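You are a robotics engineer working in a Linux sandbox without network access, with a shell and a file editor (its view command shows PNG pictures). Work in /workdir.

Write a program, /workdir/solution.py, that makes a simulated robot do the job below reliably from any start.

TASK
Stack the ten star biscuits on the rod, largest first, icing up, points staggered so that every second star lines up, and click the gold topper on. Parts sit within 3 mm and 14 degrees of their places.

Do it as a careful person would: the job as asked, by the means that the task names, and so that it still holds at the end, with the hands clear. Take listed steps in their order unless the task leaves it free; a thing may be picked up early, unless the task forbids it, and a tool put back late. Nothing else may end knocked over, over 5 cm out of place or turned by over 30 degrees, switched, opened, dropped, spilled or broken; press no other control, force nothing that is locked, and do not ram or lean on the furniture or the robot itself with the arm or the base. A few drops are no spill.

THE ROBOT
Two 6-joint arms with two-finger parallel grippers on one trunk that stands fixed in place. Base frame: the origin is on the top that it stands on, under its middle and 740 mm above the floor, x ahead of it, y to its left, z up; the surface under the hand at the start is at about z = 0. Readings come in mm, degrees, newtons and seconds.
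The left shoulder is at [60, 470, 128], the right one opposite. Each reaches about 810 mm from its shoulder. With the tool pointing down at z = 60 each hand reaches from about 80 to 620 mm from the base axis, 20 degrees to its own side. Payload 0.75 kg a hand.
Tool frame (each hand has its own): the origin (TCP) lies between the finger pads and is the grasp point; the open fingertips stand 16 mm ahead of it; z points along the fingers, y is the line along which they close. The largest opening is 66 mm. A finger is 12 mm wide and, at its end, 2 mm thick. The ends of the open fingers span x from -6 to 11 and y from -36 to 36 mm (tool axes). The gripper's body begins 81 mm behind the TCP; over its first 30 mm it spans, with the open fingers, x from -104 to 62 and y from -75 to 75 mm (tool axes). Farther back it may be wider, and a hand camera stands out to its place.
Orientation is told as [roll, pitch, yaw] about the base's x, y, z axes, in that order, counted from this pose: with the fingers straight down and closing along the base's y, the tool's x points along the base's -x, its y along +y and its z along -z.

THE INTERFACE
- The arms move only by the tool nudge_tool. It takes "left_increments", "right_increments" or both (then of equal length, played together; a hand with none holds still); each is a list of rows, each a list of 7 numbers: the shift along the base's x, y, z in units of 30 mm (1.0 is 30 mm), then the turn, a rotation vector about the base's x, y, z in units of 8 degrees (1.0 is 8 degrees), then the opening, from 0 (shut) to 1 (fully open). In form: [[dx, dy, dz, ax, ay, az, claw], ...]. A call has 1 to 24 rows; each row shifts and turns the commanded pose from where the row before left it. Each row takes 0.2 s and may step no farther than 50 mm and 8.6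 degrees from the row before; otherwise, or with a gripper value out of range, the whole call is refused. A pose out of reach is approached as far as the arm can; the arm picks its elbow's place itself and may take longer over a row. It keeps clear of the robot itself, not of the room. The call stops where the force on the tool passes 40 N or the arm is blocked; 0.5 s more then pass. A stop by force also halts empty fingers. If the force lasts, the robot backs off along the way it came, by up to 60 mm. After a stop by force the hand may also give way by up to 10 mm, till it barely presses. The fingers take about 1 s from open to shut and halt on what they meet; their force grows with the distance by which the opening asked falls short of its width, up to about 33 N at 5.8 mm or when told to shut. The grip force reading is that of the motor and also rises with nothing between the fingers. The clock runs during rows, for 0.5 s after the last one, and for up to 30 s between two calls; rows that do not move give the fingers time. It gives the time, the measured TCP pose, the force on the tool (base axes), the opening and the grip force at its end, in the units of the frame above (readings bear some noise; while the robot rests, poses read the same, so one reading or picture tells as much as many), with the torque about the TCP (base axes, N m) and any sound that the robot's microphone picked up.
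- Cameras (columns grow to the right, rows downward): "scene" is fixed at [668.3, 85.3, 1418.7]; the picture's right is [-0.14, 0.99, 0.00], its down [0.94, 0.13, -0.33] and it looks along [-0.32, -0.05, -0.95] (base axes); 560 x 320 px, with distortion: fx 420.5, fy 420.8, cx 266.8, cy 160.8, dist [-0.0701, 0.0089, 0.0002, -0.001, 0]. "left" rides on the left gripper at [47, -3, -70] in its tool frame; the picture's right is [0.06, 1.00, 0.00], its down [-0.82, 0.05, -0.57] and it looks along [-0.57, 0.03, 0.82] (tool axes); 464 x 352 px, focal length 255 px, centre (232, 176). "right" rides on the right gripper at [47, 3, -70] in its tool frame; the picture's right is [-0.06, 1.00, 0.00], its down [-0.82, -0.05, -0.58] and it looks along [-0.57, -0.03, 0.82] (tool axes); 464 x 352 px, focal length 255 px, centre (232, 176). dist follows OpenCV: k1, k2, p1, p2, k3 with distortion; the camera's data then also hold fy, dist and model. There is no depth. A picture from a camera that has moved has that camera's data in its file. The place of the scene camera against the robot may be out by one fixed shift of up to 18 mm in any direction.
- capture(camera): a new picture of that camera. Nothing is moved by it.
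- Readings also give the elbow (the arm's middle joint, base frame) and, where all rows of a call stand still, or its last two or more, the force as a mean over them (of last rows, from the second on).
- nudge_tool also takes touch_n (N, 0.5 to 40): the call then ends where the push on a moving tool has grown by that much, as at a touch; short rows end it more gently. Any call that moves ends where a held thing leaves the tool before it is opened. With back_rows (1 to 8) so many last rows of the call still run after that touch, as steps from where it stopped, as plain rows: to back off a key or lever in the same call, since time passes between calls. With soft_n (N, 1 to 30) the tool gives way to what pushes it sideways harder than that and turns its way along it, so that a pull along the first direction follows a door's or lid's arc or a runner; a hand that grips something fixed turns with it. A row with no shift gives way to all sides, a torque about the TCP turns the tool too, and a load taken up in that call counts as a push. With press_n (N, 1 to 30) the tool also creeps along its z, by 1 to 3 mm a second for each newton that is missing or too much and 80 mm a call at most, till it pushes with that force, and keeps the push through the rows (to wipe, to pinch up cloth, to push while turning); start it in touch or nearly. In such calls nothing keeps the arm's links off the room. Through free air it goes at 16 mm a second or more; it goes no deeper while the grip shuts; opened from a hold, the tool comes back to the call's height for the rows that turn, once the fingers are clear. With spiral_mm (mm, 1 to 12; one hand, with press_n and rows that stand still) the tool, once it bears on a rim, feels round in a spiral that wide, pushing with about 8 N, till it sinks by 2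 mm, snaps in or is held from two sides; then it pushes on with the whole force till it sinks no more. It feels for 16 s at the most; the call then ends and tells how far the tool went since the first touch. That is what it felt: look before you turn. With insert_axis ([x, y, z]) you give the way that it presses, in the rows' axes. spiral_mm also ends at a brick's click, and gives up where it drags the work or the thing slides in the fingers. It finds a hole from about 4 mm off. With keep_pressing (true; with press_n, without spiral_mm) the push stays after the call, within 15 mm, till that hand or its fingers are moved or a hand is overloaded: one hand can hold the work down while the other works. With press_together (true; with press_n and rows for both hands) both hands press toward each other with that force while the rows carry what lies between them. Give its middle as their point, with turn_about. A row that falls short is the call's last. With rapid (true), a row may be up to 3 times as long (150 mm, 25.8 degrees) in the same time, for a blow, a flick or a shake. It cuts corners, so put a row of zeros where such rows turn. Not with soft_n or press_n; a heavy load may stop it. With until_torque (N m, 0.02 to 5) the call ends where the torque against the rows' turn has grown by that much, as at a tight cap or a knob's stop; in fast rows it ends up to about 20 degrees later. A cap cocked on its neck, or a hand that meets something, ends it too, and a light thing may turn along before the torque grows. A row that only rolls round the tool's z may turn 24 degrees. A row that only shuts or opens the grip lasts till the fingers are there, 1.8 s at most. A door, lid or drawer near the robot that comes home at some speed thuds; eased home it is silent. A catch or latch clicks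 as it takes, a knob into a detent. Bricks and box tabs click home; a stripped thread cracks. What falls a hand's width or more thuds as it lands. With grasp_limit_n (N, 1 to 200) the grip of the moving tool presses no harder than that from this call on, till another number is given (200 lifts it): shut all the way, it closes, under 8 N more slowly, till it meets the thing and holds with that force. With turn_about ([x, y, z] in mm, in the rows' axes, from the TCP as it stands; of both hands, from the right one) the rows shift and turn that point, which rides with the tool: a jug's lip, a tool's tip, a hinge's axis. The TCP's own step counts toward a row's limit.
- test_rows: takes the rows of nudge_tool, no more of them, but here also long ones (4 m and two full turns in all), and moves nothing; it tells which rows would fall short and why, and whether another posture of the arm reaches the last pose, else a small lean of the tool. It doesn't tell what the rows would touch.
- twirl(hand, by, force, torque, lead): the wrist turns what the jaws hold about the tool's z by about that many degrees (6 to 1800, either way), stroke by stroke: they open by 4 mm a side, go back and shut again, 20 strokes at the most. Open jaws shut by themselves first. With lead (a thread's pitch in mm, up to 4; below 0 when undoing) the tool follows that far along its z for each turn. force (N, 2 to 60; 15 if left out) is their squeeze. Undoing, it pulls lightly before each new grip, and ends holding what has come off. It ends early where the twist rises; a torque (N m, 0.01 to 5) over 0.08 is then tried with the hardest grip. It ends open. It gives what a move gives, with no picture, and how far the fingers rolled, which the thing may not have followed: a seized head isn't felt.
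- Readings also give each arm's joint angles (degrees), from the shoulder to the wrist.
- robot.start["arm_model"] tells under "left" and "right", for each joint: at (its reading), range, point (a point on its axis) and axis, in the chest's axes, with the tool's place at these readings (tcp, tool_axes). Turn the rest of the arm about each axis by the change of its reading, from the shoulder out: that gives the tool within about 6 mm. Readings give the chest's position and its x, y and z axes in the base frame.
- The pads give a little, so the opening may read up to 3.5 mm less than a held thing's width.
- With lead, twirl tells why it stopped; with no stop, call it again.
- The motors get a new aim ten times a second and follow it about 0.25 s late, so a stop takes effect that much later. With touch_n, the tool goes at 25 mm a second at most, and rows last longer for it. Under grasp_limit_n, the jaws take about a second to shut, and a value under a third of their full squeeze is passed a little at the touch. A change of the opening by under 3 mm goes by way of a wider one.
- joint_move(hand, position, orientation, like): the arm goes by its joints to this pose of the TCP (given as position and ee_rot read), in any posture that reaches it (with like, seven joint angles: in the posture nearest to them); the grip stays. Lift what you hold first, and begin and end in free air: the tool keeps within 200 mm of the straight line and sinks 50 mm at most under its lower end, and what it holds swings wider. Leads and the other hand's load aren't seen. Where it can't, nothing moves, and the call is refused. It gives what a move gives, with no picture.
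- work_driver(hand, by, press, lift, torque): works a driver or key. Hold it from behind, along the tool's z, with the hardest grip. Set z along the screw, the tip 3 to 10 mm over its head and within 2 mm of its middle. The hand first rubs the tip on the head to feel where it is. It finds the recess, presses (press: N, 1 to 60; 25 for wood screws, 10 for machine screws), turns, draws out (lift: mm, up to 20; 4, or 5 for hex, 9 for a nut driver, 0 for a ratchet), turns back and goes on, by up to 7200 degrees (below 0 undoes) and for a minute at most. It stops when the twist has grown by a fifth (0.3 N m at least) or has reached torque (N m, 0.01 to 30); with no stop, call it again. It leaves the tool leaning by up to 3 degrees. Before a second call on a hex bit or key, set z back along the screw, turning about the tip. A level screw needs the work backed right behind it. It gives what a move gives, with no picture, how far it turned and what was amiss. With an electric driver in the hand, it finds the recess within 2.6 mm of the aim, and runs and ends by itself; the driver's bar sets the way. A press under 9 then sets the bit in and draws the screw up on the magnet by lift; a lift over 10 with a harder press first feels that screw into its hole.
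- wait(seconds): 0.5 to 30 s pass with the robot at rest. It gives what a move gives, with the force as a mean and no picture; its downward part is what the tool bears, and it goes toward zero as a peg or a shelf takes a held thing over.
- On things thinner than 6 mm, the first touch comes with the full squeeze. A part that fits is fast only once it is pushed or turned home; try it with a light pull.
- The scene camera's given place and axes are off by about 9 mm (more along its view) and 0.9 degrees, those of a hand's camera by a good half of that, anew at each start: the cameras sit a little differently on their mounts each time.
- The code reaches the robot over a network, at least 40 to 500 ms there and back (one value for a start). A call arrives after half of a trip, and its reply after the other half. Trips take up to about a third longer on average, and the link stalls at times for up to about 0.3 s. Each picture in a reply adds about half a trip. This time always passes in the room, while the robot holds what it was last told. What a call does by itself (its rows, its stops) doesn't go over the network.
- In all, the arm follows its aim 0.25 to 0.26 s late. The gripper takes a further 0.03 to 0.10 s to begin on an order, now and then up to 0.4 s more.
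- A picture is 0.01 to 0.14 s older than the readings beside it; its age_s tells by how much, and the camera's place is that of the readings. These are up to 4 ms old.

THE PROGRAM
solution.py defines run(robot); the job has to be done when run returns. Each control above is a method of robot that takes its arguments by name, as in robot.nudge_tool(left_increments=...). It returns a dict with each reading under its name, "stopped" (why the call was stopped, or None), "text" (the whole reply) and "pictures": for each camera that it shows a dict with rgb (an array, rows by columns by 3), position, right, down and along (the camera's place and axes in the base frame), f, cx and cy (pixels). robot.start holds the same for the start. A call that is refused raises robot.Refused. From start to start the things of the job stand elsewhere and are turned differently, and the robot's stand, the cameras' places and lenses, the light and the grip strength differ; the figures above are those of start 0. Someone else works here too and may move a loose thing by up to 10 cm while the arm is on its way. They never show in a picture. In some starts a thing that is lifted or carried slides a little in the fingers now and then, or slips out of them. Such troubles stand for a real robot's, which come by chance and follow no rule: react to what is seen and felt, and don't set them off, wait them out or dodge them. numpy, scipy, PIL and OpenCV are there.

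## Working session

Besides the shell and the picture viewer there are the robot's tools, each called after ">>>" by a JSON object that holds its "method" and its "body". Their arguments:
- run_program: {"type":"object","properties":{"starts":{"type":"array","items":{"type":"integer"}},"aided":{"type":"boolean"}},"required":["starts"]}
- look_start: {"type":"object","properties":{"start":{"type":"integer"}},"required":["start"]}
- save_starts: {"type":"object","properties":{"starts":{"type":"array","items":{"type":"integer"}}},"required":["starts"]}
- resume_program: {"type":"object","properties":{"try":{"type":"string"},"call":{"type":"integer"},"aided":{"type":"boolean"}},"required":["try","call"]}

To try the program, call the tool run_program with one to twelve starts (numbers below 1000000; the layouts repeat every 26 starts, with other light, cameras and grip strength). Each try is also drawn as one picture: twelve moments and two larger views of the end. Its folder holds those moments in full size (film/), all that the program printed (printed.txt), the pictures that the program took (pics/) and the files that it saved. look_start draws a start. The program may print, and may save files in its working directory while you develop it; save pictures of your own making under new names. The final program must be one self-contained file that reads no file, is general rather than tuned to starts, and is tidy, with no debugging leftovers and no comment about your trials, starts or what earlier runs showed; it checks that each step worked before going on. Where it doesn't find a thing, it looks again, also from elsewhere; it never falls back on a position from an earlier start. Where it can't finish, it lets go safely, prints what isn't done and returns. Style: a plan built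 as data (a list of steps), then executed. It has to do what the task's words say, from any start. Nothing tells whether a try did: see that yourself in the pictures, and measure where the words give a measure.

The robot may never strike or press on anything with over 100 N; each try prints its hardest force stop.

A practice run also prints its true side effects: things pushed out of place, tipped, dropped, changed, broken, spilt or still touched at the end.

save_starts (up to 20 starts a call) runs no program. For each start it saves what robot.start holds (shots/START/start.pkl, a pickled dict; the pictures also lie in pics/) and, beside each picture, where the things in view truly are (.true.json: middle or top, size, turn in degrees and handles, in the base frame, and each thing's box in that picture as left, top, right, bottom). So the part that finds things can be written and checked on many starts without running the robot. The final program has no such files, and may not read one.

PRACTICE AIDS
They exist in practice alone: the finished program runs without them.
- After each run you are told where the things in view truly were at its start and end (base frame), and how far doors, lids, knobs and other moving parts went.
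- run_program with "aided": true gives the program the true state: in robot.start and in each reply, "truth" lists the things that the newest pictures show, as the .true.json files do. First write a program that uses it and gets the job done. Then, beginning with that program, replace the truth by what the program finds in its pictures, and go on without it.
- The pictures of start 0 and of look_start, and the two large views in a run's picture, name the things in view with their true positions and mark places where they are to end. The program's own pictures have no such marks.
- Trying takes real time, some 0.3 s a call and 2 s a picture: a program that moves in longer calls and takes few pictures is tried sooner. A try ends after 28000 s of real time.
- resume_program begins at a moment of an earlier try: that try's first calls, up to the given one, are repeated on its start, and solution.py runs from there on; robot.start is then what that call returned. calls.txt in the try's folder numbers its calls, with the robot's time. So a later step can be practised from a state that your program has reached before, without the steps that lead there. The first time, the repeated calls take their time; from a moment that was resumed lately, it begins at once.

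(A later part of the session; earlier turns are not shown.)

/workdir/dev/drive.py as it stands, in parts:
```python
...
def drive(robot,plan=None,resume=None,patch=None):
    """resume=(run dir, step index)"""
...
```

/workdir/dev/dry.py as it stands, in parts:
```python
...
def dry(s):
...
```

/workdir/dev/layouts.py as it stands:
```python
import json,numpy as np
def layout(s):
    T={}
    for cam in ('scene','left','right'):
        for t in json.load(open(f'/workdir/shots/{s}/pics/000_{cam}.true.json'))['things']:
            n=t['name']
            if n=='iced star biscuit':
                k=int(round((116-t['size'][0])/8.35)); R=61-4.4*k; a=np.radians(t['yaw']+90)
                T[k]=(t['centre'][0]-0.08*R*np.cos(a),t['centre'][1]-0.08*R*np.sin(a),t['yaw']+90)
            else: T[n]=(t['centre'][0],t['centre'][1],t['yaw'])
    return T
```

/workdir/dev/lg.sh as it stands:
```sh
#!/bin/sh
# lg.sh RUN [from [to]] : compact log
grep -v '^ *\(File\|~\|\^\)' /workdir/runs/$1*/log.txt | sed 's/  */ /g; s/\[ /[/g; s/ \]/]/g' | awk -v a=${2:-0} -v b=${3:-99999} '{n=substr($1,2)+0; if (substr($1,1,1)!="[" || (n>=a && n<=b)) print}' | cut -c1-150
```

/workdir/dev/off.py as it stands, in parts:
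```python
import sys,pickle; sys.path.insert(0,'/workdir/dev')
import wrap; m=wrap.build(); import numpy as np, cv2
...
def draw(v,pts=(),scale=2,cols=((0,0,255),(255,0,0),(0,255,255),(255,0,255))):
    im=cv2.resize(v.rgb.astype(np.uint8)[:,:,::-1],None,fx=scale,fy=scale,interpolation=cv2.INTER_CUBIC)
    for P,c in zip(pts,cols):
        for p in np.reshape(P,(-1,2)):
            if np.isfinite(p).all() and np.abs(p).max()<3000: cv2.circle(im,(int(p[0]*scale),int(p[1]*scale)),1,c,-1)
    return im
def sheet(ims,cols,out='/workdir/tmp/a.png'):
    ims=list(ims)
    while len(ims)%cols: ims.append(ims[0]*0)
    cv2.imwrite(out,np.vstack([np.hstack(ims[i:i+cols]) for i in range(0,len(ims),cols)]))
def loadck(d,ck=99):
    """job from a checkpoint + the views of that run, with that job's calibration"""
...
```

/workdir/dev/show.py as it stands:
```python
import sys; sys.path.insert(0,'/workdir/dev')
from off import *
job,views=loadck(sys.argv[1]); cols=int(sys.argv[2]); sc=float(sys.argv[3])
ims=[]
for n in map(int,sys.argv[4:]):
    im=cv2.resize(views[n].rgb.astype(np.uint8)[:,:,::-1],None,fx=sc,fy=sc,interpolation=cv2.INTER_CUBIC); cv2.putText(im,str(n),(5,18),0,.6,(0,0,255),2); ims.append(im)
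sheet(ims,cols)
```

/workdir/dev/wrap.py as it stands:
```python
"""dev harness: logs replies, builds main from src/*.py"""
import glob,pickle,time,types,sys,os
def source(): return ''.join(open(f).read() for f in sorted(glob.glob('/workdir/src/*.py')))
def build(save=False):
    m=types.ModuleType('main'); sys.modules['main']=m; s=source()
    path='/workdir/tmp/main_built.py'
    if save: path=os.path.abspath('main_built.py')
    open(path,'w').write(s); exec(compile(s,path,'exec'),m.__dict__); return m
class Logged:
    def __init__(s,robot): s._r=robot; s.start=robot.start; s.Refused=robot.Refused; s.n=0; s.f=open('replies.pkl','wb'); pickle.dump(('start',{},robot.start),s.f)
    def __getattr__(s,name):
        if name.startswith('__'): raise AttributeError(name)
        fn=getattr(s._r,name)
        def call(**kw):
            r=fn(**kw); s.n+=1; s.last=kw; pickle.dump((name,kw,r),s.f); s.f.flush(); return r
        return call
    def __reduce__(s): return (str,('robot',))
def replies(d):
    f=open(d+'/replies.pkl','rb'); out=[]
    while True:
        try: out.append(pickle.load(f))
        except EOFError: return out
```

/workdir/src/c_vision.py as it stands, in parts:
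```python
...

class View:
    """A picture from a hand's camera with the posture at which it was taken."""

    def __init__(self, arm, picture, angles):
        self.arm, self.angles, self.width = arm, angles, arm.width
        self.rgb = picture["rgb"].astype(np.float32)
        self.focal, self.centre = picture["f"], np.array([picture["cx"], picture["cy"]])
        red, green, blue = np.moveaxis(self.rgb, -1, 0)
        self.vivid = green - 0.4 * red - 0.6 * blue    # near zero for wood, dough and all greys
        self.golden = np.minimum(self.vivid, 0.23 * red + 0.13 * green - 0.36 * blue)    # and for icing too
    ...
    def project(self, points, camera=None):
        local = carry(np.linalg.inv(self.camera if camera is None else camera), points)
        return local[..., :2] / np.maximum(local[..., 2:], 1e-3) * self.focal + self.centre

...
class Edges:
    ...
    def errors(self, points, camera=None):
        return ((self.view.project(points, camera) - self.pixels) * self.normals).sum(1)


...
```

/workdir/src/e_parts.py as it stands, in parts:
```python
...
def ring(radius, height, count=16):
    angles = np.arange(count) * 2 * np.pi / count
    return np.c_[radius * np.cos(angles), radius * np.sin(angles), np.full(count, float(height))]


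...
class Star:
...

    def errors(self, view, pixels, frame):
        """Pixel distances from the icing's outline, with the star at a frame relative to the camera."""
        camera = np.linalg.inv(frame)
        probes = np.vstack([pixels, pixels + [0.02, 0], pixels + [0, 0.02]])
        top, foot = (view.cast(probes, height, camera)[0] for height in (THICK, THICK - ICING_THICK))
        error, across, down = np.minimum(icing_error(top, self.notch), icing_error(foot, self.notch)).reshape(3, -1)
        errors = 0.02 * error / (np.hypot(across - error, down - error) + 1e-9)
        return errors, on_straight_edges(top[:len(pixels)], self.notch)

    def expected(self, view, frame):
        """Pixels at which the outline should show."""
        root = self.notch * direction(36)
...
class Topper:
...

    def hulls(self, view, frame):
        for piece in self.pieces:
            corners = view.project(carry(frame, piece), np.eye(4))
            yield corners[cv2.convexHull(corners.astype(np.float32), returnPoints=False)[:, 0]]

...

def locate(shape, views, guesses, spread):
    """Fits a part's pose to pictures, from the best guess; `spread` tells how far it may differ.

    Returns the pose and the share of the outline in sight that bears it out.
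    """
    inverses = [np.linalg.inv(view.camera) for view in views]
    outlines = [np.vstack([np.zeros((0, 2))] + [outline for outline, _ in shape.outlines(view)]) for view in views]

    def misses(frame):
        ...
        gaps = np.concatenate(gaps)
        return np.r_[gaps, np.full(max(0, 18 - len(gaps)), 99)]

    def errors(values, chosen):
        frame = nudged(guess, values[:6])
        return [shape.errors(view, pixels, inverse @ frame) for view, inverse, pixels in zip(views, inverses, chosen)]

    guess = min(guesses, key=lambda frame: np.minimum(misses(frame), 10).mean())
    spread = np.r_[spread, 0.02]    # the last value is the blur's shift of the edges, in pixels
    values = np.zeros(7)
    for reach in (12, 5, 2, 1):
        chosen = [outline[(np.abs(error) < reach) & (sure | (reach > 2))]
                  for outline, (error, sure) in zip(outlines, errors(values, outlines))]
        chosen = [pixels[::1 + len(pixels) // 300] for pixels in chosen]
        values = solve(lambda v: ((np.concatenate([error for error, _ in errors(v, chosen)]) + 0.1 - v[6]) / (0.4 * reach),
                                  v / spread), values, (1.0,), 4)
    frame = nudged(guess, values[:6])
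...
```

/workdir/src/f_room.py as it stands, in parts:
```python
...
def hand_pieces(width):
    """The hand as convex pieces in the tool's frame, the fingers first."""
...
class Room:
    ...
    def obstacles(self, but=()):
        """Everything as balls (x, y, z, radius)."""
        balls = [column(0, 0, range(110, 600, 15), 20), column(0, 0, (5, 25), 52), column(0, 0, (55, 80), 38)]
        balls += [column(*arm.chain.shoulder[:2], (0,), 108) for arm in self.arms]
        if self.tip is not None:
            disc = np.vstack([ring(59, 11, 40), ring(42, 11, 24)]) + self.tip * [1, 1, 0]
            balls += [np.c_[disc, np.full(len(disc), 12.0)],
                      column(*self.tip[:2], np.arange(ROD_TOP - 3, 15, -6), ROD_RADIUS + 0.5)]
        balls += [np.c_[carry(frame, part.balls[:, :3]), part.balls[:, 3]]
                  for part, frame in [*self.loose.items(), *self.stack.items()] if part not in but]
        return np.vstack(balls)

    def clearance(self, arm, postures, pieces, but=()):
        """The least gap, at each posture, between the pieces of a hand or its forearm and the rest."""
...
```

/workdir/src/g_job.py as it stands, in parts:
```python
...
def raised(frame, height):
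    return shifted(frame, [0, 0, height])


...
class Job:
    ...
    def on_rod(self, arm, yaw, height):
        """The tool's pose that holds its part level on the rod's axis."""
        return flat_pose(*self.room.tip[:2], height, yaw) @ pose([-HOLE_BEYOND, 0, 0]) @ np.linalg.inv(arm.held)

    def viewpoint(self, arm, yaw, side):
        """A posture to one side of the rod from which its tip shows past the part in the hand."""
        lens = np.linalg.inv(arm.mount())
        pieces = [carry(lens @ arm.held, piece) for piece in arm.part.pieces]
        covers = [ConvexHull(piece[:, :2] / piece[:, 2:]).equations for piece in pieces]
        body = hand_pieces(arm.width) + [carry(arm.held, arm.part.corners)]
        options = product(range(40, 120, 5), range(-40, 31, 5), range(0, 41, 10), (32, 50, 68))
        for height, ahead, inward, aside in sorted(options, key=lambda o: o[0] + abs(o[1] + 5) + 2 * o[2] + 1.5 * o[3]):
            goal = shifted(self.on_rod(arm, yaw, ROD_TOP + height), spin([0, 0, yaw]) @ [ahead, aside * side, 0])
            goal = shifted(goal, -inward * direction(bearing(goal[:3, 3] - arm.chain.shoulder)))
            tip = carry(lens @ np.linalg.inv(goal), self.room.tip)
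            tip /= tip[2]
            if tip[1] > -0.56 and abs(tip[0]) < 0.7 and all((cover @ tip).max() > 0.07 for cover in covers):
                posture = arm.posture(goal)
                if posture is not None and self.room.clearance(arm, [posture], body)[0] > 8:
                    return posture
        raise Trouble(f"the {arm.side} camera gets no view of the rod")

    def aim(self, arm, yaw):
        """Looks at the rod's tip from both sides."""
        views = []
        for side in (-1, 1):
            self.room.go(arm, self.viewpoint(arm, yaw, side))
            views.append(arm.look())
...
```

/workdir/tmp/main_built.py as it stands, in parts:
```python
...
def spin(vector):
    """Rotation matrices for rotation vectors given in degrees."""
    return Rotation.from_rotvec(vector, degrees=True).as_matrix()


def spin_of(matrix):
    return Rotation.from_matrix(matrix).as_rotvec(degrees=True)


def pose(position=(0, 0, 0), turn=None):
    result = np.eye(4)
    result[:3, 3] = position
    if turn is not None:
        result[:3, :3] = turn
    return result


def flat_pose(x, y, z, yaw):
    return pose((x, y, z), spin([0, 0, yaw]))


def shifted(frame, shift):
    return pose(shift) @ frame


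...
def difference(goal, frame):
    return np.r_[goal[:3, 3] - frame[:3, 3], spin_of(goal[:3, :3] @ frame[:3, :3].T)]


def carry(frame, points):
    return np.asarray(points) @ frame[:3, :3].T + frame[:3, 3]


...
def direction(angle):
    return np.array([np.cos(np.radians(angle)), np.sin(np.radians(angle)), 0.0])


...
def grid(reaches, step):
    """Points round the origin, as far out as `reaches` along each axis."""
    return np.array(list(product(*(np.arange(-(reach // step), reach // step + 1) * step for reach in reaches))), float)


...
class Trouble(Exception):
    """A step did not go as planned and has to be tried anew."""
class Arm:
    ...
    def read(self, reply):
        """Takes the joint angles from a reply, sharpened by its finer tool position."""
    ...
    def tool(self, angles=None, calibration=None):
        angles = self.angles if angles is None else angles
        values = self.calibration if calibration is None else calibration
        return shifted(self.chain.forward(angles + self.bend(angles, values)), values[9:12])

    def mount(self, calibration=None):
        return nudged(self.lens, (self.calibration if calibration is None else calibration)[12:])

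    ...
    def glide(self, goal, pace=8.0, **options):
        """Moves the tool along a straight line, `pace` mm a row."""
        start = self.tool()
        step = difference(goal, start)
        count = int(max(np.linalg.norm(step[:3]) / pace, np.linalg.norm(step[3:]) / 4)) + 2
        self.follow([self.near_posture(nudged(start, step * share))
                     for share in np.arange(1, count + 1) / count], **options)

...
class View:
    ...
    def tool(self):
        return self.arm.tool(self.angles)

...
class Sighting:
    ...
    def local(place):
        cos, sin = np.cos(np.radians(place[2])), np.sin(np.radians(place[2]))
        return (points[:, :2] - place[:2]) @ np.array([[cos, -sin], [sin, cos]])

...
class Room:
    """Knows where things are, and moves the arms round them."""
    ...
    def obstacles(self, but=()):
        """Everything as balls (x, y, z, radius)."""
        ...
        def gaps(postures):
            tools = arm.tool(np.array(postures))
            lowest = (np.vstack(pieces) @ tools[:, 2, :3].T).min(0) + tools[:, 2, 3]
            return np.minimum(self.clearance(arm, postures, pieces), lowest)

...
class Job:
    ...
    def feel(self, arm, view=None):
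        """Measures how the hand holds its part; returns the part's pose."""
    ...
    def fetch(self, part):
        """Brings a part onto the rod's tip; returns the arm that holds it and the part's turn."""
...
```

View /workdir/tmp/a.png

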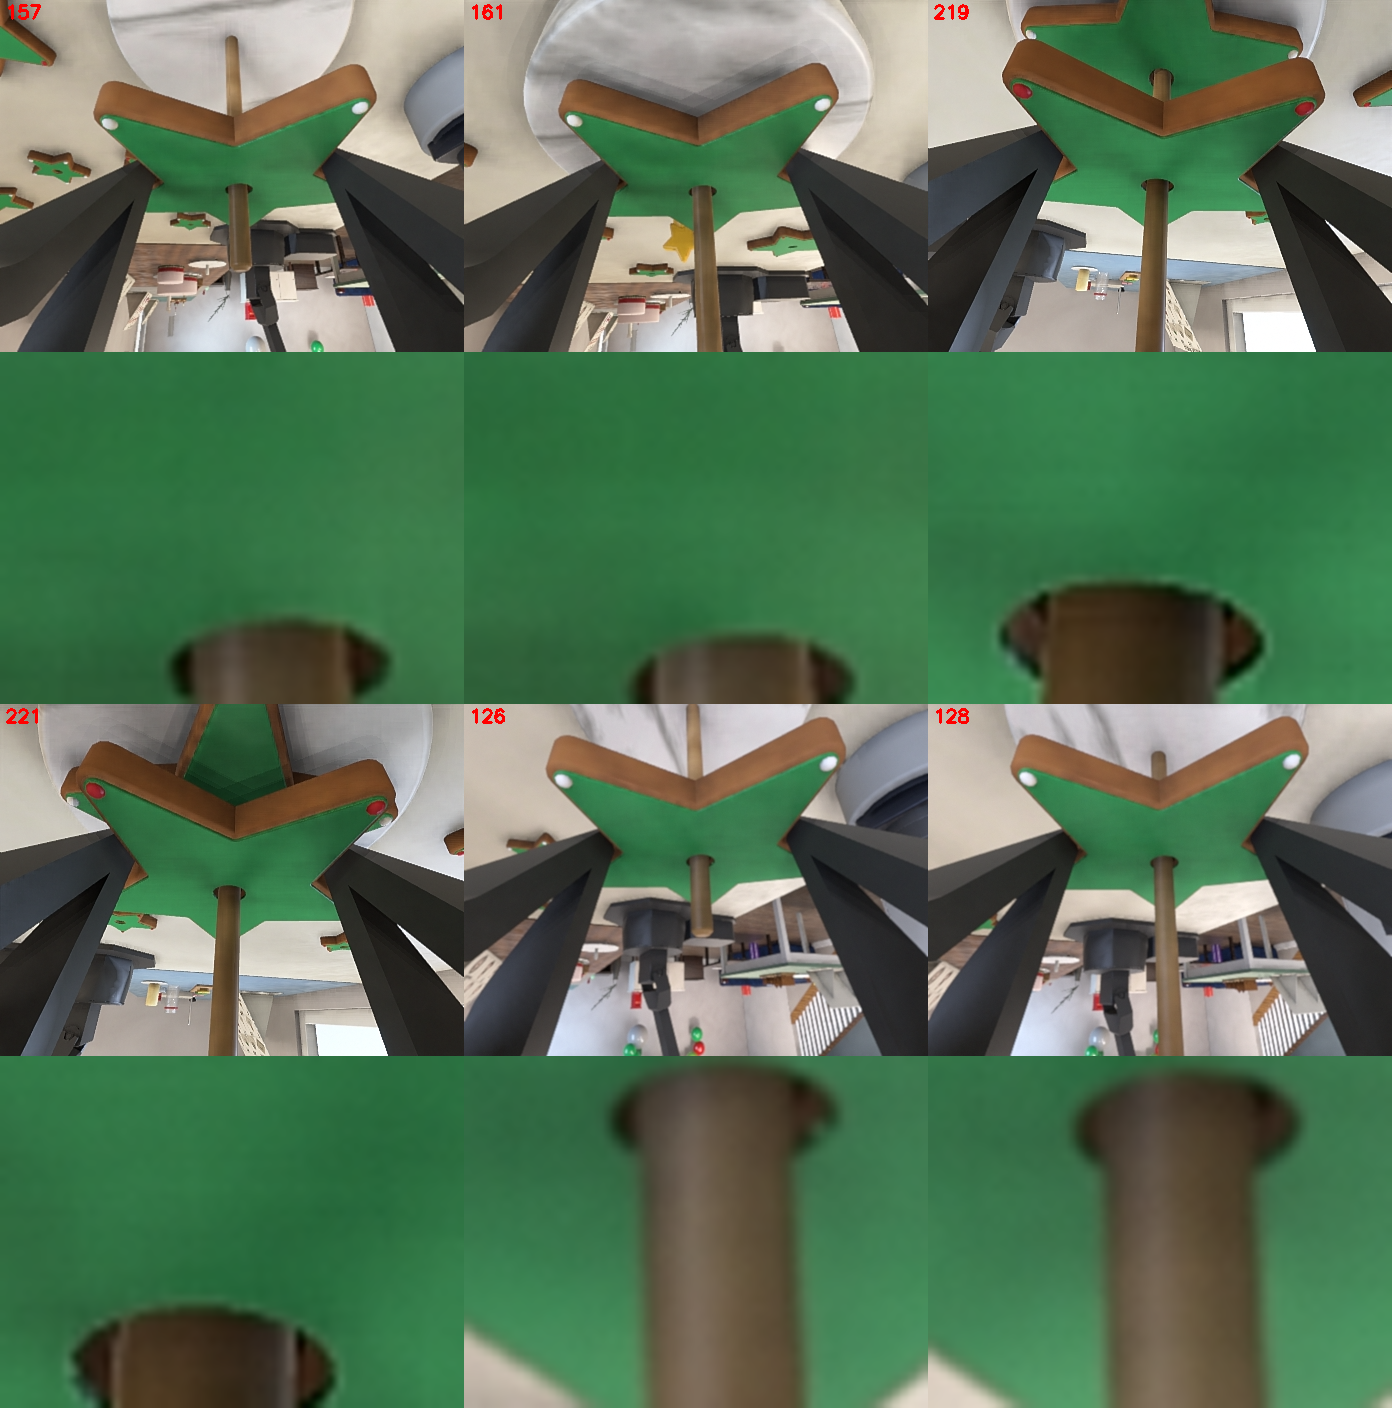

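```bash
cd /workdir && echo S2; sh dev/lg.sh 038_start2 161 172; echo S10; sh dev/lg.sh 038_start10 226 256; echo S3;  sh dev/lg.sh 038_start3 50 100 | grep -v plunge; grep -n "^\[5[0-9]\]" runs/038_start3/log.txt | head -3; head -60 runs/038_start3/calls.txt | tail -12 | cut -c1-100
```

```text
S2
[161] locate star 1 [207.3 -14.4 30.9 1.9 0.7 104.7] 0.91 in hand [17.4 -0.1 -23.7 -0.2 -0.7 -0.] w 65.3
[162] plunge 0.0 err [0.2 1.2 1.5 0.5 -1.6 -0.8] F [-0.4 -0.8 4.7]
[163] grip 66.0 -> 66.1 0.1
[164] glide z=49.0 err [-0.5 0.3 -0. -0.2 0.7 0.1] F [3. 7.5 5.3]
[165] glide z=52.2 err [-3. 0.8 -4. 0.3 0.1 -0.] F [-4. -8.8 4.9]
[166] glide z=62.2 err [0.4 4.5 -1.5 0.3 -0. 0.7] F [-0.4 -2.6 -6.5]
[167] locate star 1 [215.3 -17.5 38.1 -0.4 0. 94.8] 0.35 in hand [4.5 -11.8 -26.3 0. 23.4 -10.9] w 66.0
[168] glide z=48.4 err [2.2 2.3 0.7 0.4 -0.2 0.1] F [1.4 3.8 8.5]
[169] glide z=51.6 err [-1.7 1.9 -2.1 0. 0.2 0.3] F [0.1 -2.1 -6.4]
[170] glide z=61.6 err [-0.3 0.7 -0.5 -0.1 0.3 0.3] F [-1.9 -1.7 -7.7]
[171] locate star 1 [206.7 -15.5 22.9 0.1 0.3 100.7] 0.77 in hand [0.6 -0.2 -43.5 0.5 27.5 -4.3] w 66.0
[172] glide z=77.2 err [0.4 -0.5 0.3 0.1 -0.1 -0.] F [-0.8 -1.7 -8.]
S10
[226] locate star 1 [265.5 -33.6 180.1 0.5 -0.4 30.1] 0.94 in hand [17.4 0. -25.1 0.3 2.7 -0.1] w 65.6
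[227] plunge -5.5 err [-0. -0.5 2.5 -1.1 0.7 -0.1] F [0. 0.6 3.7]
[227] centre err [-0. -0.5 2.5 -1.1 0.7 -0.1] q [73. 9. 90. -17. 65. 47.]
[228] plunge 2.5 err [0.4 -1.4 -4.8 -2. 1.4 -0.1] F [-0.4 -1.9 3.]
[229] locate star 1 [267. -33.4 153.5 -2.4 0.3 29.9] 0.94 in hand [17.3 -0. -25.1 0.3 2.7 -0.1] w 65.6
[229] PROBE star 1 right True
[230] glide z=137.3 err [-0.1 -0.4 -1.4 -0.2 -0.1 0.1] F [1.4 5.1 5.]
[231] locate star 1 [266.3 -32.6 111.8 0.1 -0.6 30.1] 0.88 in hand [17.4 0. -24.9 0.4 2.3 -0.1] w 65.6
[232] glide z=96.9 err [0.1 -0.7 0.7 -0.2 -0.4 0.3] F [2.2 3.2 6.2]
[233] locate star 1 [266.5 -32.8 73.5 0.3 -0.5 30.4] 0.90 in hand [17.4 0. -24.8 0.5 2.1 -0.] w 65.6
[234] glide z=56.4 err [0. -1. 1.4 0. -0.3 0.2] F [2.5 5.6 6.1]
[235] locate star 1 [266.7 -33.1 33.8 0.3 -0.7 30.2] 0.86 in hand [17.5 0. -24.7 0.4 1.6 -0.1] w 65.6
[236] plunge 0.0 err [-0.5 -1.5 1.1 -0.7 -0.5 0.4] F [-0.6 -2.2 3.3]
[237] grip 66.0 -> 66.3 0.7
[238] glide z=52.2 err [-2.6 -1.5 -1.5 -0.2 0.4 -0.] F [3.2 5.8 4.4]
[239] glide z=55.4 err [-1. -0.8 -1.6 -0.1 0.3 0.] F [-3.1 -10.1 2.2]
[240] glide z=65.4 err [0.2 0.8 1.4 0.4 0.1 -0.] F [1.1 -0.5 -6.7]
[241] locate star 1 [265.9 -29.9 31.1 3.2 2.2 38.1] 0.23 in hand [5.3 2.9 -41.1 3.4 23.2 8.4] w 66.2
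[242] glide z=51.6 err [0.6 -1.4 -0.9 -0.2 0.1 -0.1] F [1.4 1.5 4.2]
[243] glide z=54.8 err [1.3 1.9 3. 0.3 -0.5 -0.2] F [-1. -0.4 -5.9]
[244] glide z=64.8 err [0.9 1.2 2.3 0.1 -0.1 0.4] F [0.8 11.6 -5.9]
[245] locate star 1 [265.1 -30.2 28. 2. 2.9 37.3] 0.12 in hand [0. 2.7 -44.2 2.8 29.6 7.4] w 66.2
[246] glide z=50.8 err [0.4 -1.5 -1.6 0.2 0.2 -0.2] F [1.5 1.7 5.5]
[247] glide z=54.0 err [0.9 3. 2.3 0.4 -0.3 0.3] F [-2.1 -0.9 -7.5]
[248] glide z=64.0 err [0.3 -1.1 0.2 0.2 0.1 -0.4] F [2.2 6.4 -6.3]
[249] locate star 1 [264.5 -38.4 28.9 4.6 3.9 38.4] 0.05 in hand [-3.9 -1.9 -39.7 5.1 34. 10.] w 66.2
[249] TROUBLE star 1 sticks in the open fingers
[250] grip 0.0 -> 0.1 23.0
[251] grip 66.0 -> 65.9 0.0
[252] glide z=81.6 err [1.7 2.5 1.6 0.4 -0.3 -0.1] F [1.2 -0.3 -9.2]
[253] glide z=107.5 err [2.7 1.4 4.8 0.4 -0.3 0.1] F [2.5 11.1 -4.5]
[255] locate star 1 [266.3 -34.4 23.1 0.2 -0.4 30.5] 0.98 in hand [293.9 -47. -292.4 0.1 -1.1 -30.8] w 65.9
[255] === step 2 stack [1]
[255] choose star 2 right [182.55 190.64 0. 0. 0. 91.09] lean 30
S3
[52] locate the topper [252.7 -209.8 -2.4 1.2 -1.5 136.2] 0.92 in hand [289.7 -123.4 -89.7 -14.2 -46. 85.5] w 66.2
[52] === step 1 stack [0]
[52] choose star 1 right [104.71 -272.68 0. 0. 0. -10.57] lean 27
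[54] locate star 1 [105.6 -272.7 -1.1 0. 0.2 -10.8] 1.00 in hand [-5.7 3.6 -79.8 0.7 15.9 0.4] w 66.2
[55] glide z=41.8 err [0. -1. 1.1 -0.1 0. 0.] F [-2.2 0.5 5.8]
[56] locate star 1 [105.7 -272.9 -1.4 0.1 -0.2 -10.6] 1.00 in hand [8.2 -4. -47.7 0.2 13.8 0.2] w 66.2
[58] locate star 1 [105.7 -272.8 -1.4 0.1 -0.2 -10.5] 1.00 in hand [7.7 1.6 -36.9 2.8 15.6 0.] w 66.2
[59] centre err [-0.8 2.1 2.8 -2. -1.5 0.2] q [111. 2. 142. -33. 65. 145.]
[61] glide z=25.9 err [-0.3 0.3 0.8 0.1 0. 0.1] F [-3.7 9.5 -4.8]
[62] locate star 1 [103.7 -272.6 -1.4 0.2 -0.4 -11.7] 1.00 in hand [15.6 -0.5 -29. 0.2 2.7 -1.3] w 66.2
[63] glide z=22.9 err [1.1 0.5 1.7 -0.2 -0.3 0.7] F [5.3 -12.7 19.6]
[64] glide z=22.9 err [2.5 0.3 -0.6 0.1 -0.4 -0.6] F [7.7 -9. 13.1]
[65] locate star 1 [101.4 -271.9 -1.4 0.1 -0.2 -12.3] 0.98 in hand [16.7 0. -24.6 0. 3.2 -0.] w 66.3
[66] grip 0.0 -> 65.7 21.6
[67] glide z=68.5 err [-2.5 -1.4 -4. -0.4 0.4 -0.6] F [-1.5 1.5 -8.6]
[68] locate star 1 [97.3 -272.3 41.1 -0.2 0. -12.6] 0.98 in hand [16.8 -0. -24.4 0.1 2.9 0.] w 65.9
[71] locate star 1 [125.2 -249.7 45.6 -1.5 0.5 150.2] 1.00 in hand [16.5 0. -24.4 0. 3. -0.] w 66.0
[72] glide z=31.5 err [0.2 2. -2.6 0.6 -0.2 -0.3] F [1.2 1.7 5.3]
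[74] grip 66.0 -> 66.2 0.3
[75] glide z=24.2 err [-0.5 -1.3 0. -0.1 0.2 -0.4] F [-8.4 -2.5 2.5]
[76] glide z=27.4 err [0.6 0.3 1.1 -0.2 -0.1 -0.1] F [6.9 4.9 -8.]
[77] glide z=37.4 err [-0.6 -1.3 -0. -0.1 0.1 -0.2] F [-0.5 -0.3 -10.6]
[78] locate star 1 [124.7 -245.9 13.4 1.6 0.2 149.4] 0.88 in hand [11.2 -0.3 -30.8 -1.1 22. -0.2] w 66.2
[79] glide z=23.6 err [0.3 -1.1 0.8 -0. -0.1 -0.1] F [-4. -1. 4.1]
[80] glide z=26.8 err [0. 0.7 -0.2 -0. -0.1 -0.] F [8.4 2.8 -7.3]
[81] glide z=36.8 err [0.2 -0.9 0.4 -0.1 -0. -0.1] F [-0.1 -0.1 -9.7]
[82] locate star 1 [130.3 -251.1 6.6 -3.4 -3.4 145.7] 0.29 in hand [-0.5 1.1 -34.3 1.6 32.6 -4.7] w 66.1
[83] glide z=22.8 err [1.4 -0.7 2.4 0.2 -0.6 0.2] F [-7.7 -1.2 8.2]
[84] glide z=26.0 err [-1. 0. -0.8 0.1 0.1 -0.1] F [8.7 3.3 -6.4]
[85] glide z=36.0 err [-0.3 -1.4 -0. -0.6 0.2 0.2] F [0.5 1.1 -9.2]
[86] locate star 1 [125.7 -247.4 -0.8 0.1 0.2 149.5] 0.86 in hand [-0.2 0.9 -43.7 0.6 32.6 -0.7] w 66.1
[87] glide z=52.1 err [-1. -1.5 -0.5 -0.1 0.3 -0.2] F [-0.8 -0.3 -9.4]
[88] glide z=76.5 err [0.2 0.7 0.6 -0.1 0.1 0.2] F [-1.5 1.1 -8.4]
[88] TROUBLE star 1 has to be gripped anew
[89] glide z=93.1 err [-0.8 -0.6 -0. -0.2 0.2 -0.2] F [-0.2 -0.7 -8.]
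[90] glide z=118.1 err [0.6 -0.2 -0.5 0.4 -0.7 0.2] F [-9.1 -1.5 0.4]
[90] choose star 1 right [125.88 -248.4 0.33 0. 0. 5.77] lean 27
[93] locate star 1 [126.9 -247.5 -0.8 0.2 -0.1 5.5] 1.00 in hand [-1.8 5.6 -76.3 2. 13.5 -0.6] w 66.1
[94] glide z=42.1 err [-0.1 -0.7 -0.2 -0.1 0.1 -0.2] F [-1.9 1. 5.7]
[95] locate star 1 [126.6 -247.7 -1.2 0.1 -0.2 5.4] 1.00 in hand [6.5 -4.6 -46. 0.2 13.8 0.1] w 66.1
[97] locate star 1 [126.6 -247.6 -1.3 0.2 -0.2 5.4] 0.96 in hand [7.3 0.1 -37.3 2.4 14.5 0.3] w 66.1
2:[52]   locate the topper [ 252.7 -209.8   -2.4    1.2   -1.5  136.2] 0.92 in hand [ 289.7 -123.4  -89.7  -14.2  -46.    85.5] w 66.2
3:[52] === step 1 stack [0]
4:[52] choose star 1 right [ 104.71 -272.68    0.      0.      0.    -10.57] lean 27
49 74.9 s capture
50 77.4 s nudge_tool
51 77.6 s capture
52 81.0 s nudge_tool
53 95.1 s nudge_tool
54 95.3 s capture
55 97.4 s nudge_tool
56 97.5 s capture
57 99.6 s nudge_tool
58 99.8 s capture
59 101.3 s nudge_tool
60 102.7 s nudge_tool
```

```bash
cd /workdir && cat > tmp/t14.py <<'E'
import sys; sys.path.insert(0,'/workdir/dev')
from off import *
ims=[];Z=[]
for d,ns in (('038_start3',[78,82,86]),('038_start2',[161,167,171]),('038_start10',[241,245,249])):
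    job,views=loadck(d,1)
    for n in ns:
        v=views[n]; im=draw(v,[],1); cv2.putText(im,str(n),(5,18),0,.6,(0,0,255),2); ims.append(im)
sheet(ims,3)
E
python3 tmp/t14.py
```

```text
(no output)
```

View /workdir/tmp/a.png

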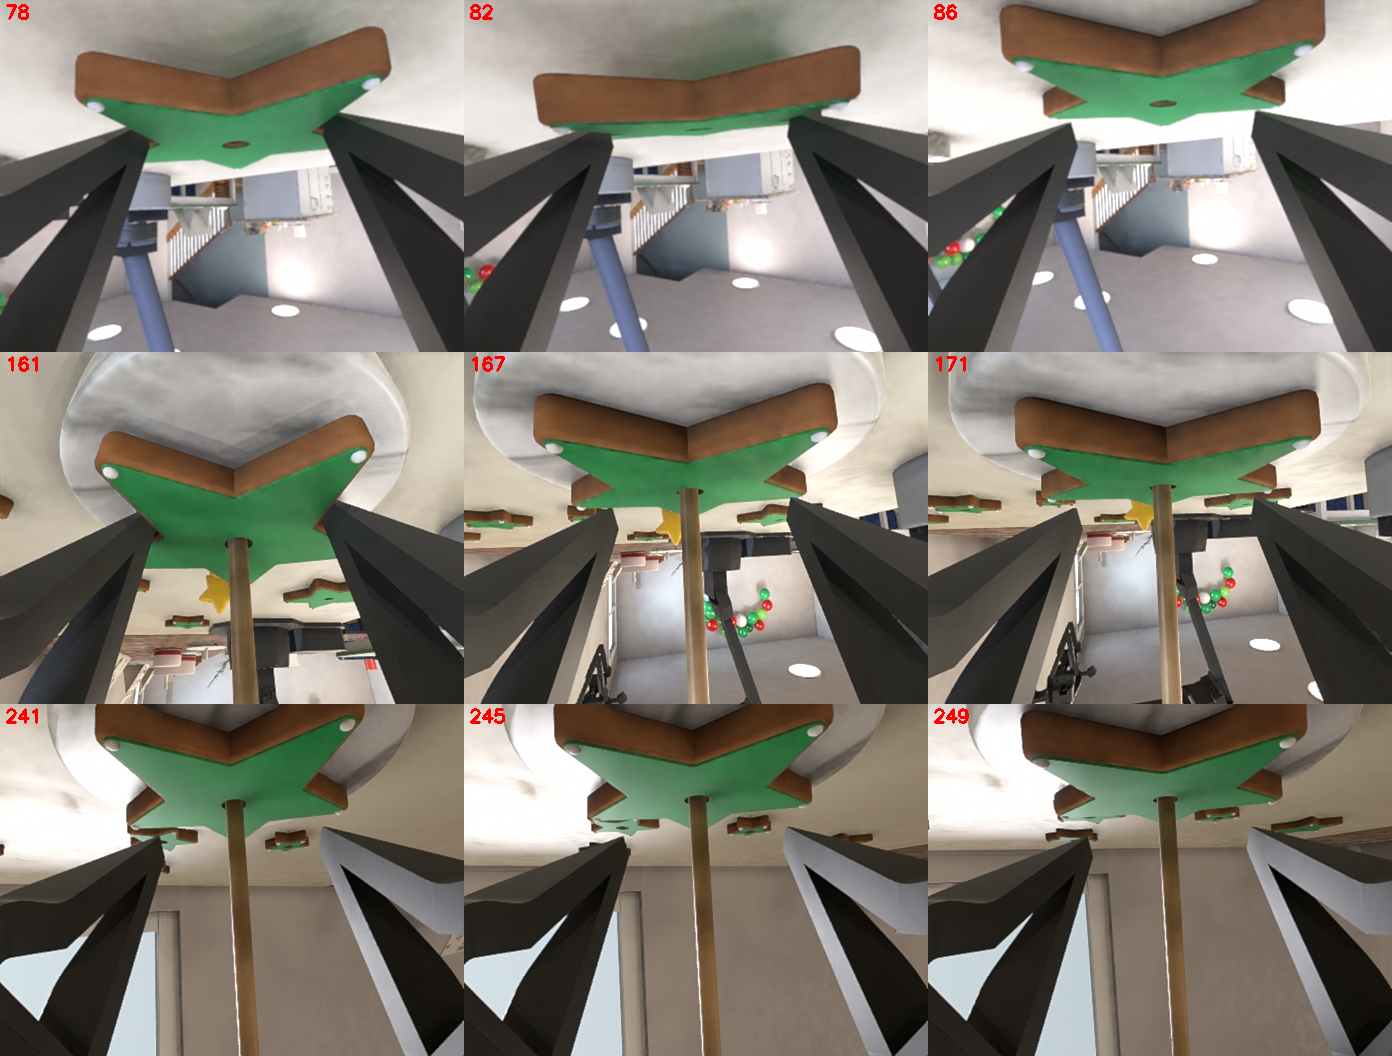

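```bash
cd /workdir && cat > dev/ed.py <<'E'
def sub(f,a,b):
    f='/workdir/src/'+f; s=open(f).read(); assert s.count(a)==1,(f,a,s.count(a)); open(f,'w').write(s.replace(a,b))
def func(f,start,end,new):
    f='/workdir/src/'+f; s=open(f).read(); i=s.index(start); j=s.index(end,i+1) if end else len(s); open(f,'w').write(s[:i]+new+s[j:])
E
python3 - <<'E'
import sys; sys.path.insert(0,'/workdir/dev')
from ed import *
sub('c_vision.py','''class View:
''','''def hull_of(corners):
    return corners[cv2.convexHull(corners.astype(np.float32), returnPoints=False)[:, 0]]


def outside(pixels, corners):
    """How far pixels lie outside the convex hull of some corners; below zero within it."""
    hull = hull_of(corners)
    normals = (np.roll(hull, -1, 0) - hull)[:, ::-1] * [1, -1]
    normals /= np.linalg.norm(normals, axis=1)[:, None] + 1e-9
    return (pixels @ normals.T - (hull * normals).sum(1)).max(1)


class View:
''')
func('e_parts.py','    def hulls(self, view, frame):','def locate','''    def errors(self, view, pixels, frame):
        distances = [outside(pixels, view.project(carry(frame, piece), np.eye(4))) for piece in self.pieces]
        return np.min(distances, 0), np.ones(len(pixels), bool)

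    def expected(self, view, frame):
        hulls = [hull_of(view.project(carry(frame, piece), np.eye(4))) for piece in self.pieces]
        pixels = np.vstack([hull + (np.roll(hull, -1, 0) - hull) * share for hull in hulls for share in (0.2, 0.5, 0.8)])
        return pixels[self.errors(view, pixels, frame)[0] > -0.01]


''')
sub('e_parts.py','''    spread = np.r_[spread, 0.02] ''','''    outlines = [outline[outside(outline, view.project(carry(guess, shape.corners))) < 10]
                for view, outline in zip(views, outlines)]
    spread = np.r_[spread, 0.02] ''')
sub('f_room.py','''            disc = np.vstack([ring(59, 11, 40), ring(42, 11, 24)]) + self.tip * [1, 1, 0]
            balls += [np.c_[disc, np.full(len(disc), 12.0)],''','''            rim = ring(BASE_RADIUS - 11, 10, 40) + self.tip * [1, 1, 0]
            balls += [np.c_[rim, np.full(len(rim), 12.0)],''')
func('g_job.py','    def viewpoint','    def aim','''    def viewpoint(self, arm, yaw, side):
        """A posture to one side of the rod from which its tip shows past the part in the hand."""
        lens, home = arm.mount(), self.on_rod(arm, yaw, ROD_TOP)
        sights = grid((0.65, 0.3, 0), 0.05) + [0, -0.25, 1]
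        for piece in arm.part.pieces:
            corners = carry(np.linalg.inv(lens) @ arm.held, piece)
            sights = sights[outside(sights[:, :2], corners[:, :2] / corners[:, 2:]) > 0.095]
        tips = carry(lens, np.vstack([sights * depth for depth in range(100, 240, 10)]))
        options = []
        for pitch, swivel in product((0, 10, 20, 30), (0, -15, 15, -30, 30)):
            turn = spin([0, 0, yaw + swivel]) @ spin([0, -pitch, 0]) @ spin([0, 0, -yaw]) @ home[:3, :3]
            places = self.room.tip - tips @ turn.T
            aside = side * (places + turn @ lens[:3, 3] - self.room.tip) @ direction(yaw + 90)
            costs = np.linalg.norm(places - home[:3, 3], axis=1) + 3 * pitch + 2 * abs(swivel)
            options += [(cost, place, turn) for cost, place in zip(costs[aside > 30], places[aside > 30])]
        body = hand_pieces(arm.width) + [carry(arm.held, arm.part.corners)]
        for _, place, turn in sorted(options, key=lambda option: option[0]):
            posture = arm.posture(pose(place, turn))
            if posture is not None and self.room.clearance(arm, [posture], body)[0] > 15:
                return posture
        raise Trouble(f"the {arm.side} camera gets no view of the rod")

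''')
E
cat > tmp/t15.py <<'E'
import sys; sys.path.insert(0,'/workdir/dev')
from off import *
for d,n0,ns in (('038_start3',71,[78,82,86]),('038_start2',161,[167,171]),('038_start10',235,[241,245,249])):
    job,views=loadck(d,1); st=job.stars[0]
    F={'038_start3':m.flat_pose(125.2,-248.5,0,150.2),'038_start2':m.flat_pose(207.3,-14.4,23,104),'038_start10':m.flat_pose(266.7,-33.1,23,30.2)}[d]
    for n in ns:
        f,sh=m.locate(st,[views[n]],[m.raised(F,up) for up in range(0,16,3)],[3,3,3,5,5,5]); 
        f2,sh2=m.locate(st,[views[n]],[m.shifted(F,s) for s in m.grid((4,4,4),2)],[3,3,3,2,2,5]); print(d,n,f[:3,3],'%.2f'%sh,f2[:3,3],'%.2f'%sh2)
E
python3 tmp/t15.py; (python3 dev/dry.py 0 1 2 3 4 5 6 7 8 9 10 11 12 > tmp/dry1.txt &  python3 dev/dry.py 13 14 15 16 17 18 19 20 21 22 23 24 25 > tmp/dry2.txt; wait); cat tmp/dry1.txt tmp/dry2.txt
```

```text
038_start3 78 [ 124.72 -245.95   13.38] 0.88 [ 132.12 -260.05    6.93] 0.07
038_start3 82 [ 129.66 -250.94    6.47] 0.28 [ 125.21 -246.7     4.37] 0.24
038_start3 86 [ 125.69 -247.37   -0.75] 0.86 [ 125.79 -247.47   -0.72] 0.85
038_start2 167 [206.72 -15.09  22.56] 0.85 [206.72 -15.11  22.57] 0.86
038_start2 171 [206.72 -15.5   22.94] 0.78 [206.71 -15.55  22.95] 0.77
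038_start10 241 [265.31 -35.73  20.07] 0.98 [265.3  -35.7   20.08] 0.98
038_start10 245 [265.63 -35.54  20.38] 0.87 [265.56 -35.56  20.42] 0.88
038_start10 249 [265.7  -33.82  22.57] 0.15 [265.18 -35.88  19.72] 0.75
0 r27(cost 5) r30 l30 r24 l24 r18 r24 r18 l24 r24 l24
1 r27(cost 4) r30 l30 r30 l24 r24 l24 l30 l18 l18 l24
2 r27(cost 4) l30 l30 l24 l30(5s) r18 l18 r18 r24 l18 l12
3 r27(cost 4) l30 l24 r30 l24 r18 l24 r18 l24 r18 r12
4 l27(4s) r30 l24 r24 l24(gap 2) r18 l24 r18 l24 l24 r12
5 r27(gap 5)(cost 5) r30 l30 r24 l24 r24 l24 r18 l18 r24 r12
6 r27(gap -4) l30 l30 l30 l30 r18 r24 r24(4s) l18 r24(gap 8) l12
7 r27 l24 l30 r30 l18 l24 l24 r24 l18 r30 l0
8 l27(cost 5) r30 l30 r24 l30 r24 r24 r18 l30 r24 r12
9 r27(gap 4) l30 l24 r24 l24 l24 l24 r18 r24 l30 l12
10 r27(cost 4) r30 l30 r24 l12 r30 r18 r18 l24 r18 r12
11 r27 l30 l24 r30 l24 r18 l24 l24 l18 r24 l12
12 r27(gap -5)(cost 5) r30 l30 r24 l30 r18 l24 l18 l24 r24 l12
13 r27(cost 5) r30 l30 r24 r30 r18 r24 r18 l18 r24 l24
14 r27(cost 4) r30 l30 l30 l30 r18 l24 r24 l18 l36 l12
15 r27 l30 l24 r30 l30(gap 7) r18 l24 r18 l24 l24 l12
16 r27(cost 4) r30 l30 r24 l30 r18 l24 r18 r24 r24 l12
17 r27(cost 4) l30 l30 r24 r24 r18 l30 r18 r24 r24 l24(5s)
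18 r27(cost 4) r30 l30 r24 l36(gap 5) r12 l24 r18 l18 r18 l24
19 r27 l30 l30 l30 l12 l24 l24 r18(gap 6) l18 r18 l12
20 r27(cost 5) r30 l30 r24 l24 r18 r30 r24 l24 l24 r12
21 star 9 unknown
22 r27(gap -4)(cost 4) r30 l24 r24 l24 r18 l24 r24 r30 r18 l12
23 r27(cost 5) r30 l36 r24 l30 r18 r24 r18 l24 r18 l24
24 r27(cost 4) r30 l30 r24 l30 l24 r24 l24 l18 r24 l12
25 r27(gap 2) l30 l24 l30 l18(gap 0)(5s) l24(4s) l18 r18 r24 r24 l12
```

```bash
cd /workdir && cat > tmp/t16.py <<'E'
import sys,time; sys.path.insert(0,'/workdir/dev')
from off import *
import dry
from scipy.spatial import ConvexHull
go=m.Room.go
def g(room,arm,posture):
    a0=arm.angles.copy(); tr=m.Arm.travel; rec=[]
    def t(arm,*ps): rec.extend(ps); tr(arm,*ps)
    m.Arm.travel=t; go(room,arm,posture); m.Arm.travel=tr
    pieces=m.hand_pieces(arm.width)+([m.carry(arm.held,arm.part.corners)] if arm.part else [])
    c=[a0,*rec]; path=np.vstack([np.linspace(a,b,20) for a,b in zip(c,c[1:])]); gaps=room.clearance(arm,path,pieces)
    if gaps.min()<6:
        i=gaps.argmin(); T=arm.tool(path[i]); B=room.obstacles(); local=(B[:,:3]-T[:3,3])@T[:3,:3]
        for k,p in enumerate(pieces):
            pl=ConvexHull(p).equations; d=(local@pl[:,:3].T+pl[:,3]).max(-1)-B[:,3]
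            if d.min()<6: print('  piece',k,'ball',B[d.argmin()],'gap %.1f'%d.min(),'at',i,'of',len(path),T[:3,3],arm.part and arm.part.name)
        print('  min',gaps.min().round(1),'ends',gaps[[0,-1]],i,len(path))
m.Room.go=g
for s in (6,12,22,4,25): dry.dry(s)
E
python3 tmp/t16.py
```

```text
  piece 6 ball [  59.9 -470.     0.   108. ] gap -4.3 at 0 of 60 [  61.17 -299.64   69.28] star 1
  min -4.3 ends [-4.28 15.44] 0 60
6 r27(gap -4) l30 l30 l30 l30(4s) r18 r24 r24(5s) l18 r24(gap 8) l12
  piece 6 ball [  60. -470.    0.  108.] gap -5.1 at 0 of 100 [ 101.09 -306.23   69.28] star 1
  min -5.1 ends [-5.05 15.27] 0 100
12 r27(gap -5)(cost 5) r30 l30 r24 l30 r18 l24 l18 l24 r24 l12
  piece 6 ball [  60.1 -470.1    0.   108. ] gap -4.1 at 0 of 60 [  78.16 -300.59   69.28] star 1
  min -4.1 ends [-4.11 15.24] 0 60
22 r27(gap -4)(cost 4) r30 l24 r24 l24 r18 l24 r24 r30 r18 l12
  piece 6 ball [ 60. 470.   0. 108.] gap 2.1 at 0 of 60 [134.57 329.78  66.05] star 5
  min 2.1 ends [ 2.1  27.09] 0 60
4 l27(5s) r30 l24 r24 l24(gap 2) r18 l24 r18 l24 l24 r12
  piece 6 ball [  60.  -470.1    0.   108. ] gap 2.2 at 0 of 60 [  56.64 -294.6    69.28] star 1
  min 2.2 ends [ 2.17 15.36] 0 60
  piece 6 ball [ 60.  469.9   0.  108. ] gap 0.0 at 0 of 60 [211.58 514.11  65.85] star 5
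  min 0.0 ends [ 0.05 15.17] 0 60
25 r27(gap 2) l30 l24 l30 l18(gap 0)(5s) l24 l18 r18 r24 r24 l12
```

```bash
cd /workdir && cat > solution.py <<'E'
import sys; sys.path.insert(0,'/workdir/dev'); import drive, numpy as np
def plan(m):
    def exp(job):
        star=job.stars[0]; arm,yaw=job.fetch(star); d=m.direction(yaw); s=m.direction(yaw+90)
        def step(h,bias):
            before=arm.held
            arm.glide(m.shifted(job.on_rod(arm,yaw,h),d*(bias+m.HOLE_BEYOND)),5); f=job.feel(arm); e=f[:3,3]-job.room.tip
            loc=m.spin_of(m.spin([0,0,-yaw])@f[:3,:3]); ch=m.difference(arm.held,before)
            m.log('STEP bias %.1f h %.0f'%(bias,h),'z %.1f along %.2f side %.2f'%(f[2,3],e@d,e@s),'roll/pitch',loc[:2],'slip %.2f'%ch[4],arm.force)
            return abs(f[2,3]-h)<6
        for bias in (1.0,2.0,0.0,3.0):
            for h in (120,100,80,60,40):
                if not step(h,bias): break
            for h in (90,135): step(h,0.7)
    return [(None,),(exp,)]
def run(robot): drive.drive(robot,plan,('038_start3',1))
E
```

```text
(no output)
```

>>> {"method": "resume_program", "body": {"try": "038_start3", "call": 52}}

```text
start 3: the program ran to its end; ended at 116 s after 21 calls; force stops 0; side effects: st star0 is still touched; picture: runs/039_start3/film.png
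truly, at the start (base frame, mm): biscuit tree stand middle [185.0, 23.0, 77.0], turned 35.0 degrees; iced star biscuit middle [116.0, -271.0, 6.0], turned -100.0 degrees; iced star biscuit middle [321.0, 460.0, 6.0], turned -76.0 degrees; iced star biscuit middle [446.0, 295.0, 6.0], turned -125.0 degrees; iced star biscuit middle [521.0, -113.0, 6.0], turned -3.0 degrees; iced star biscuit middle [265.0, 264.0, 6.0], turned -176.0 degrees; iced star biscuit middle [346.0, -169.0, 6.0], turned -139.0 degrees; iced star biscuit middle [512.0, 56.0, 6.0], turned 71.0 degrees; iced star biscuit middle [282.0, -407.0, 6.0], turned -112.0 degrees; iced star biscuit middle [400.0, -65.0, 6.0], turned -21.0 degrees; iced star biscuit middle [403.0, -312.0, 6.0], turned 47.0 degrees; star topper middle [256.0, -207.0, 23.0], turned -47.0 degrees
truly, at the end (base frame, mm): biscuit tree stand middle [185.0, 23.0, 77.0], turned 35.0 degrees; iced star biscuit middle [132.0, -23.0, 181.0], turned 46.0 degrees; iced star biscuit middle [321.0, 460.0, 6.0], turned -76.0 degrees; iced star biscuit middle [446.0, 295.0, 6.0], turned -125.0 degrees; iced star biscuit middle [521.0, -113.0, 6.0], turned -3.0 degrees; iced star biscuit middle [265.0, 264.0, 6.0], turned -176.0 degrees; iced star biscuit middle [346.0, -169.0, 6.0], turned -139.0 degrees; iced star biscuit middle [512.0, 56.0, 6.0], turned 71.0 degrees; iced star biscuit middle [282.0, -407.0, 6.0], turned -112.0 degrees; iced star biscuit middle [400.0, -65.0, 6.0], turned -21.0 degrees; iced star biscuit middle [403.0, -312.0, 6.0], turned 47.0 degrees; star topper middle [256.0, -207.0, 23.0], turned -47.0 degrees
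failed at <function plan.<locals>.exp at 0x7f7acf921b20> [] Trouble('the rod is not where it was')
```

```bash
cd /workdir && sh dev/lg.sh 039 | tail -12; python3 dev/show.py 039_start3 2 1.5 71 73
```

```text
[67] glide z=68.8 err [-3.5 -0.8 -3.2 -0.2 0.4 -0.6] F [-0.5 1.9 -8.8]
[68] locate star 1 [98.1 -271. 41.8 -0. -0. -12.] 0.98 in hand [16.7 0. -24.8 0.3 2.9 0.] w 65.7
[71] locate star 1 [234.3 69.6 157.3 -2.3 1. 135.] 1.00 in hand [16.3 -0. -24.7 0.1 2.8 -0.1] w 65.6
[73] locate star 1 [130.9 -29.4 174.5 -0.2 -0. 135.4] 1.00 in hand [16.3 0.1 -24.6 0.5 2.7 0.2] w 65.6
[73] rod [180.14 20.26 154.02] share 0.33 2
[73] TROUBLE the rod is not where it was
Traceback (most recent call last):
main.Trouble: the rod is not where it was
```

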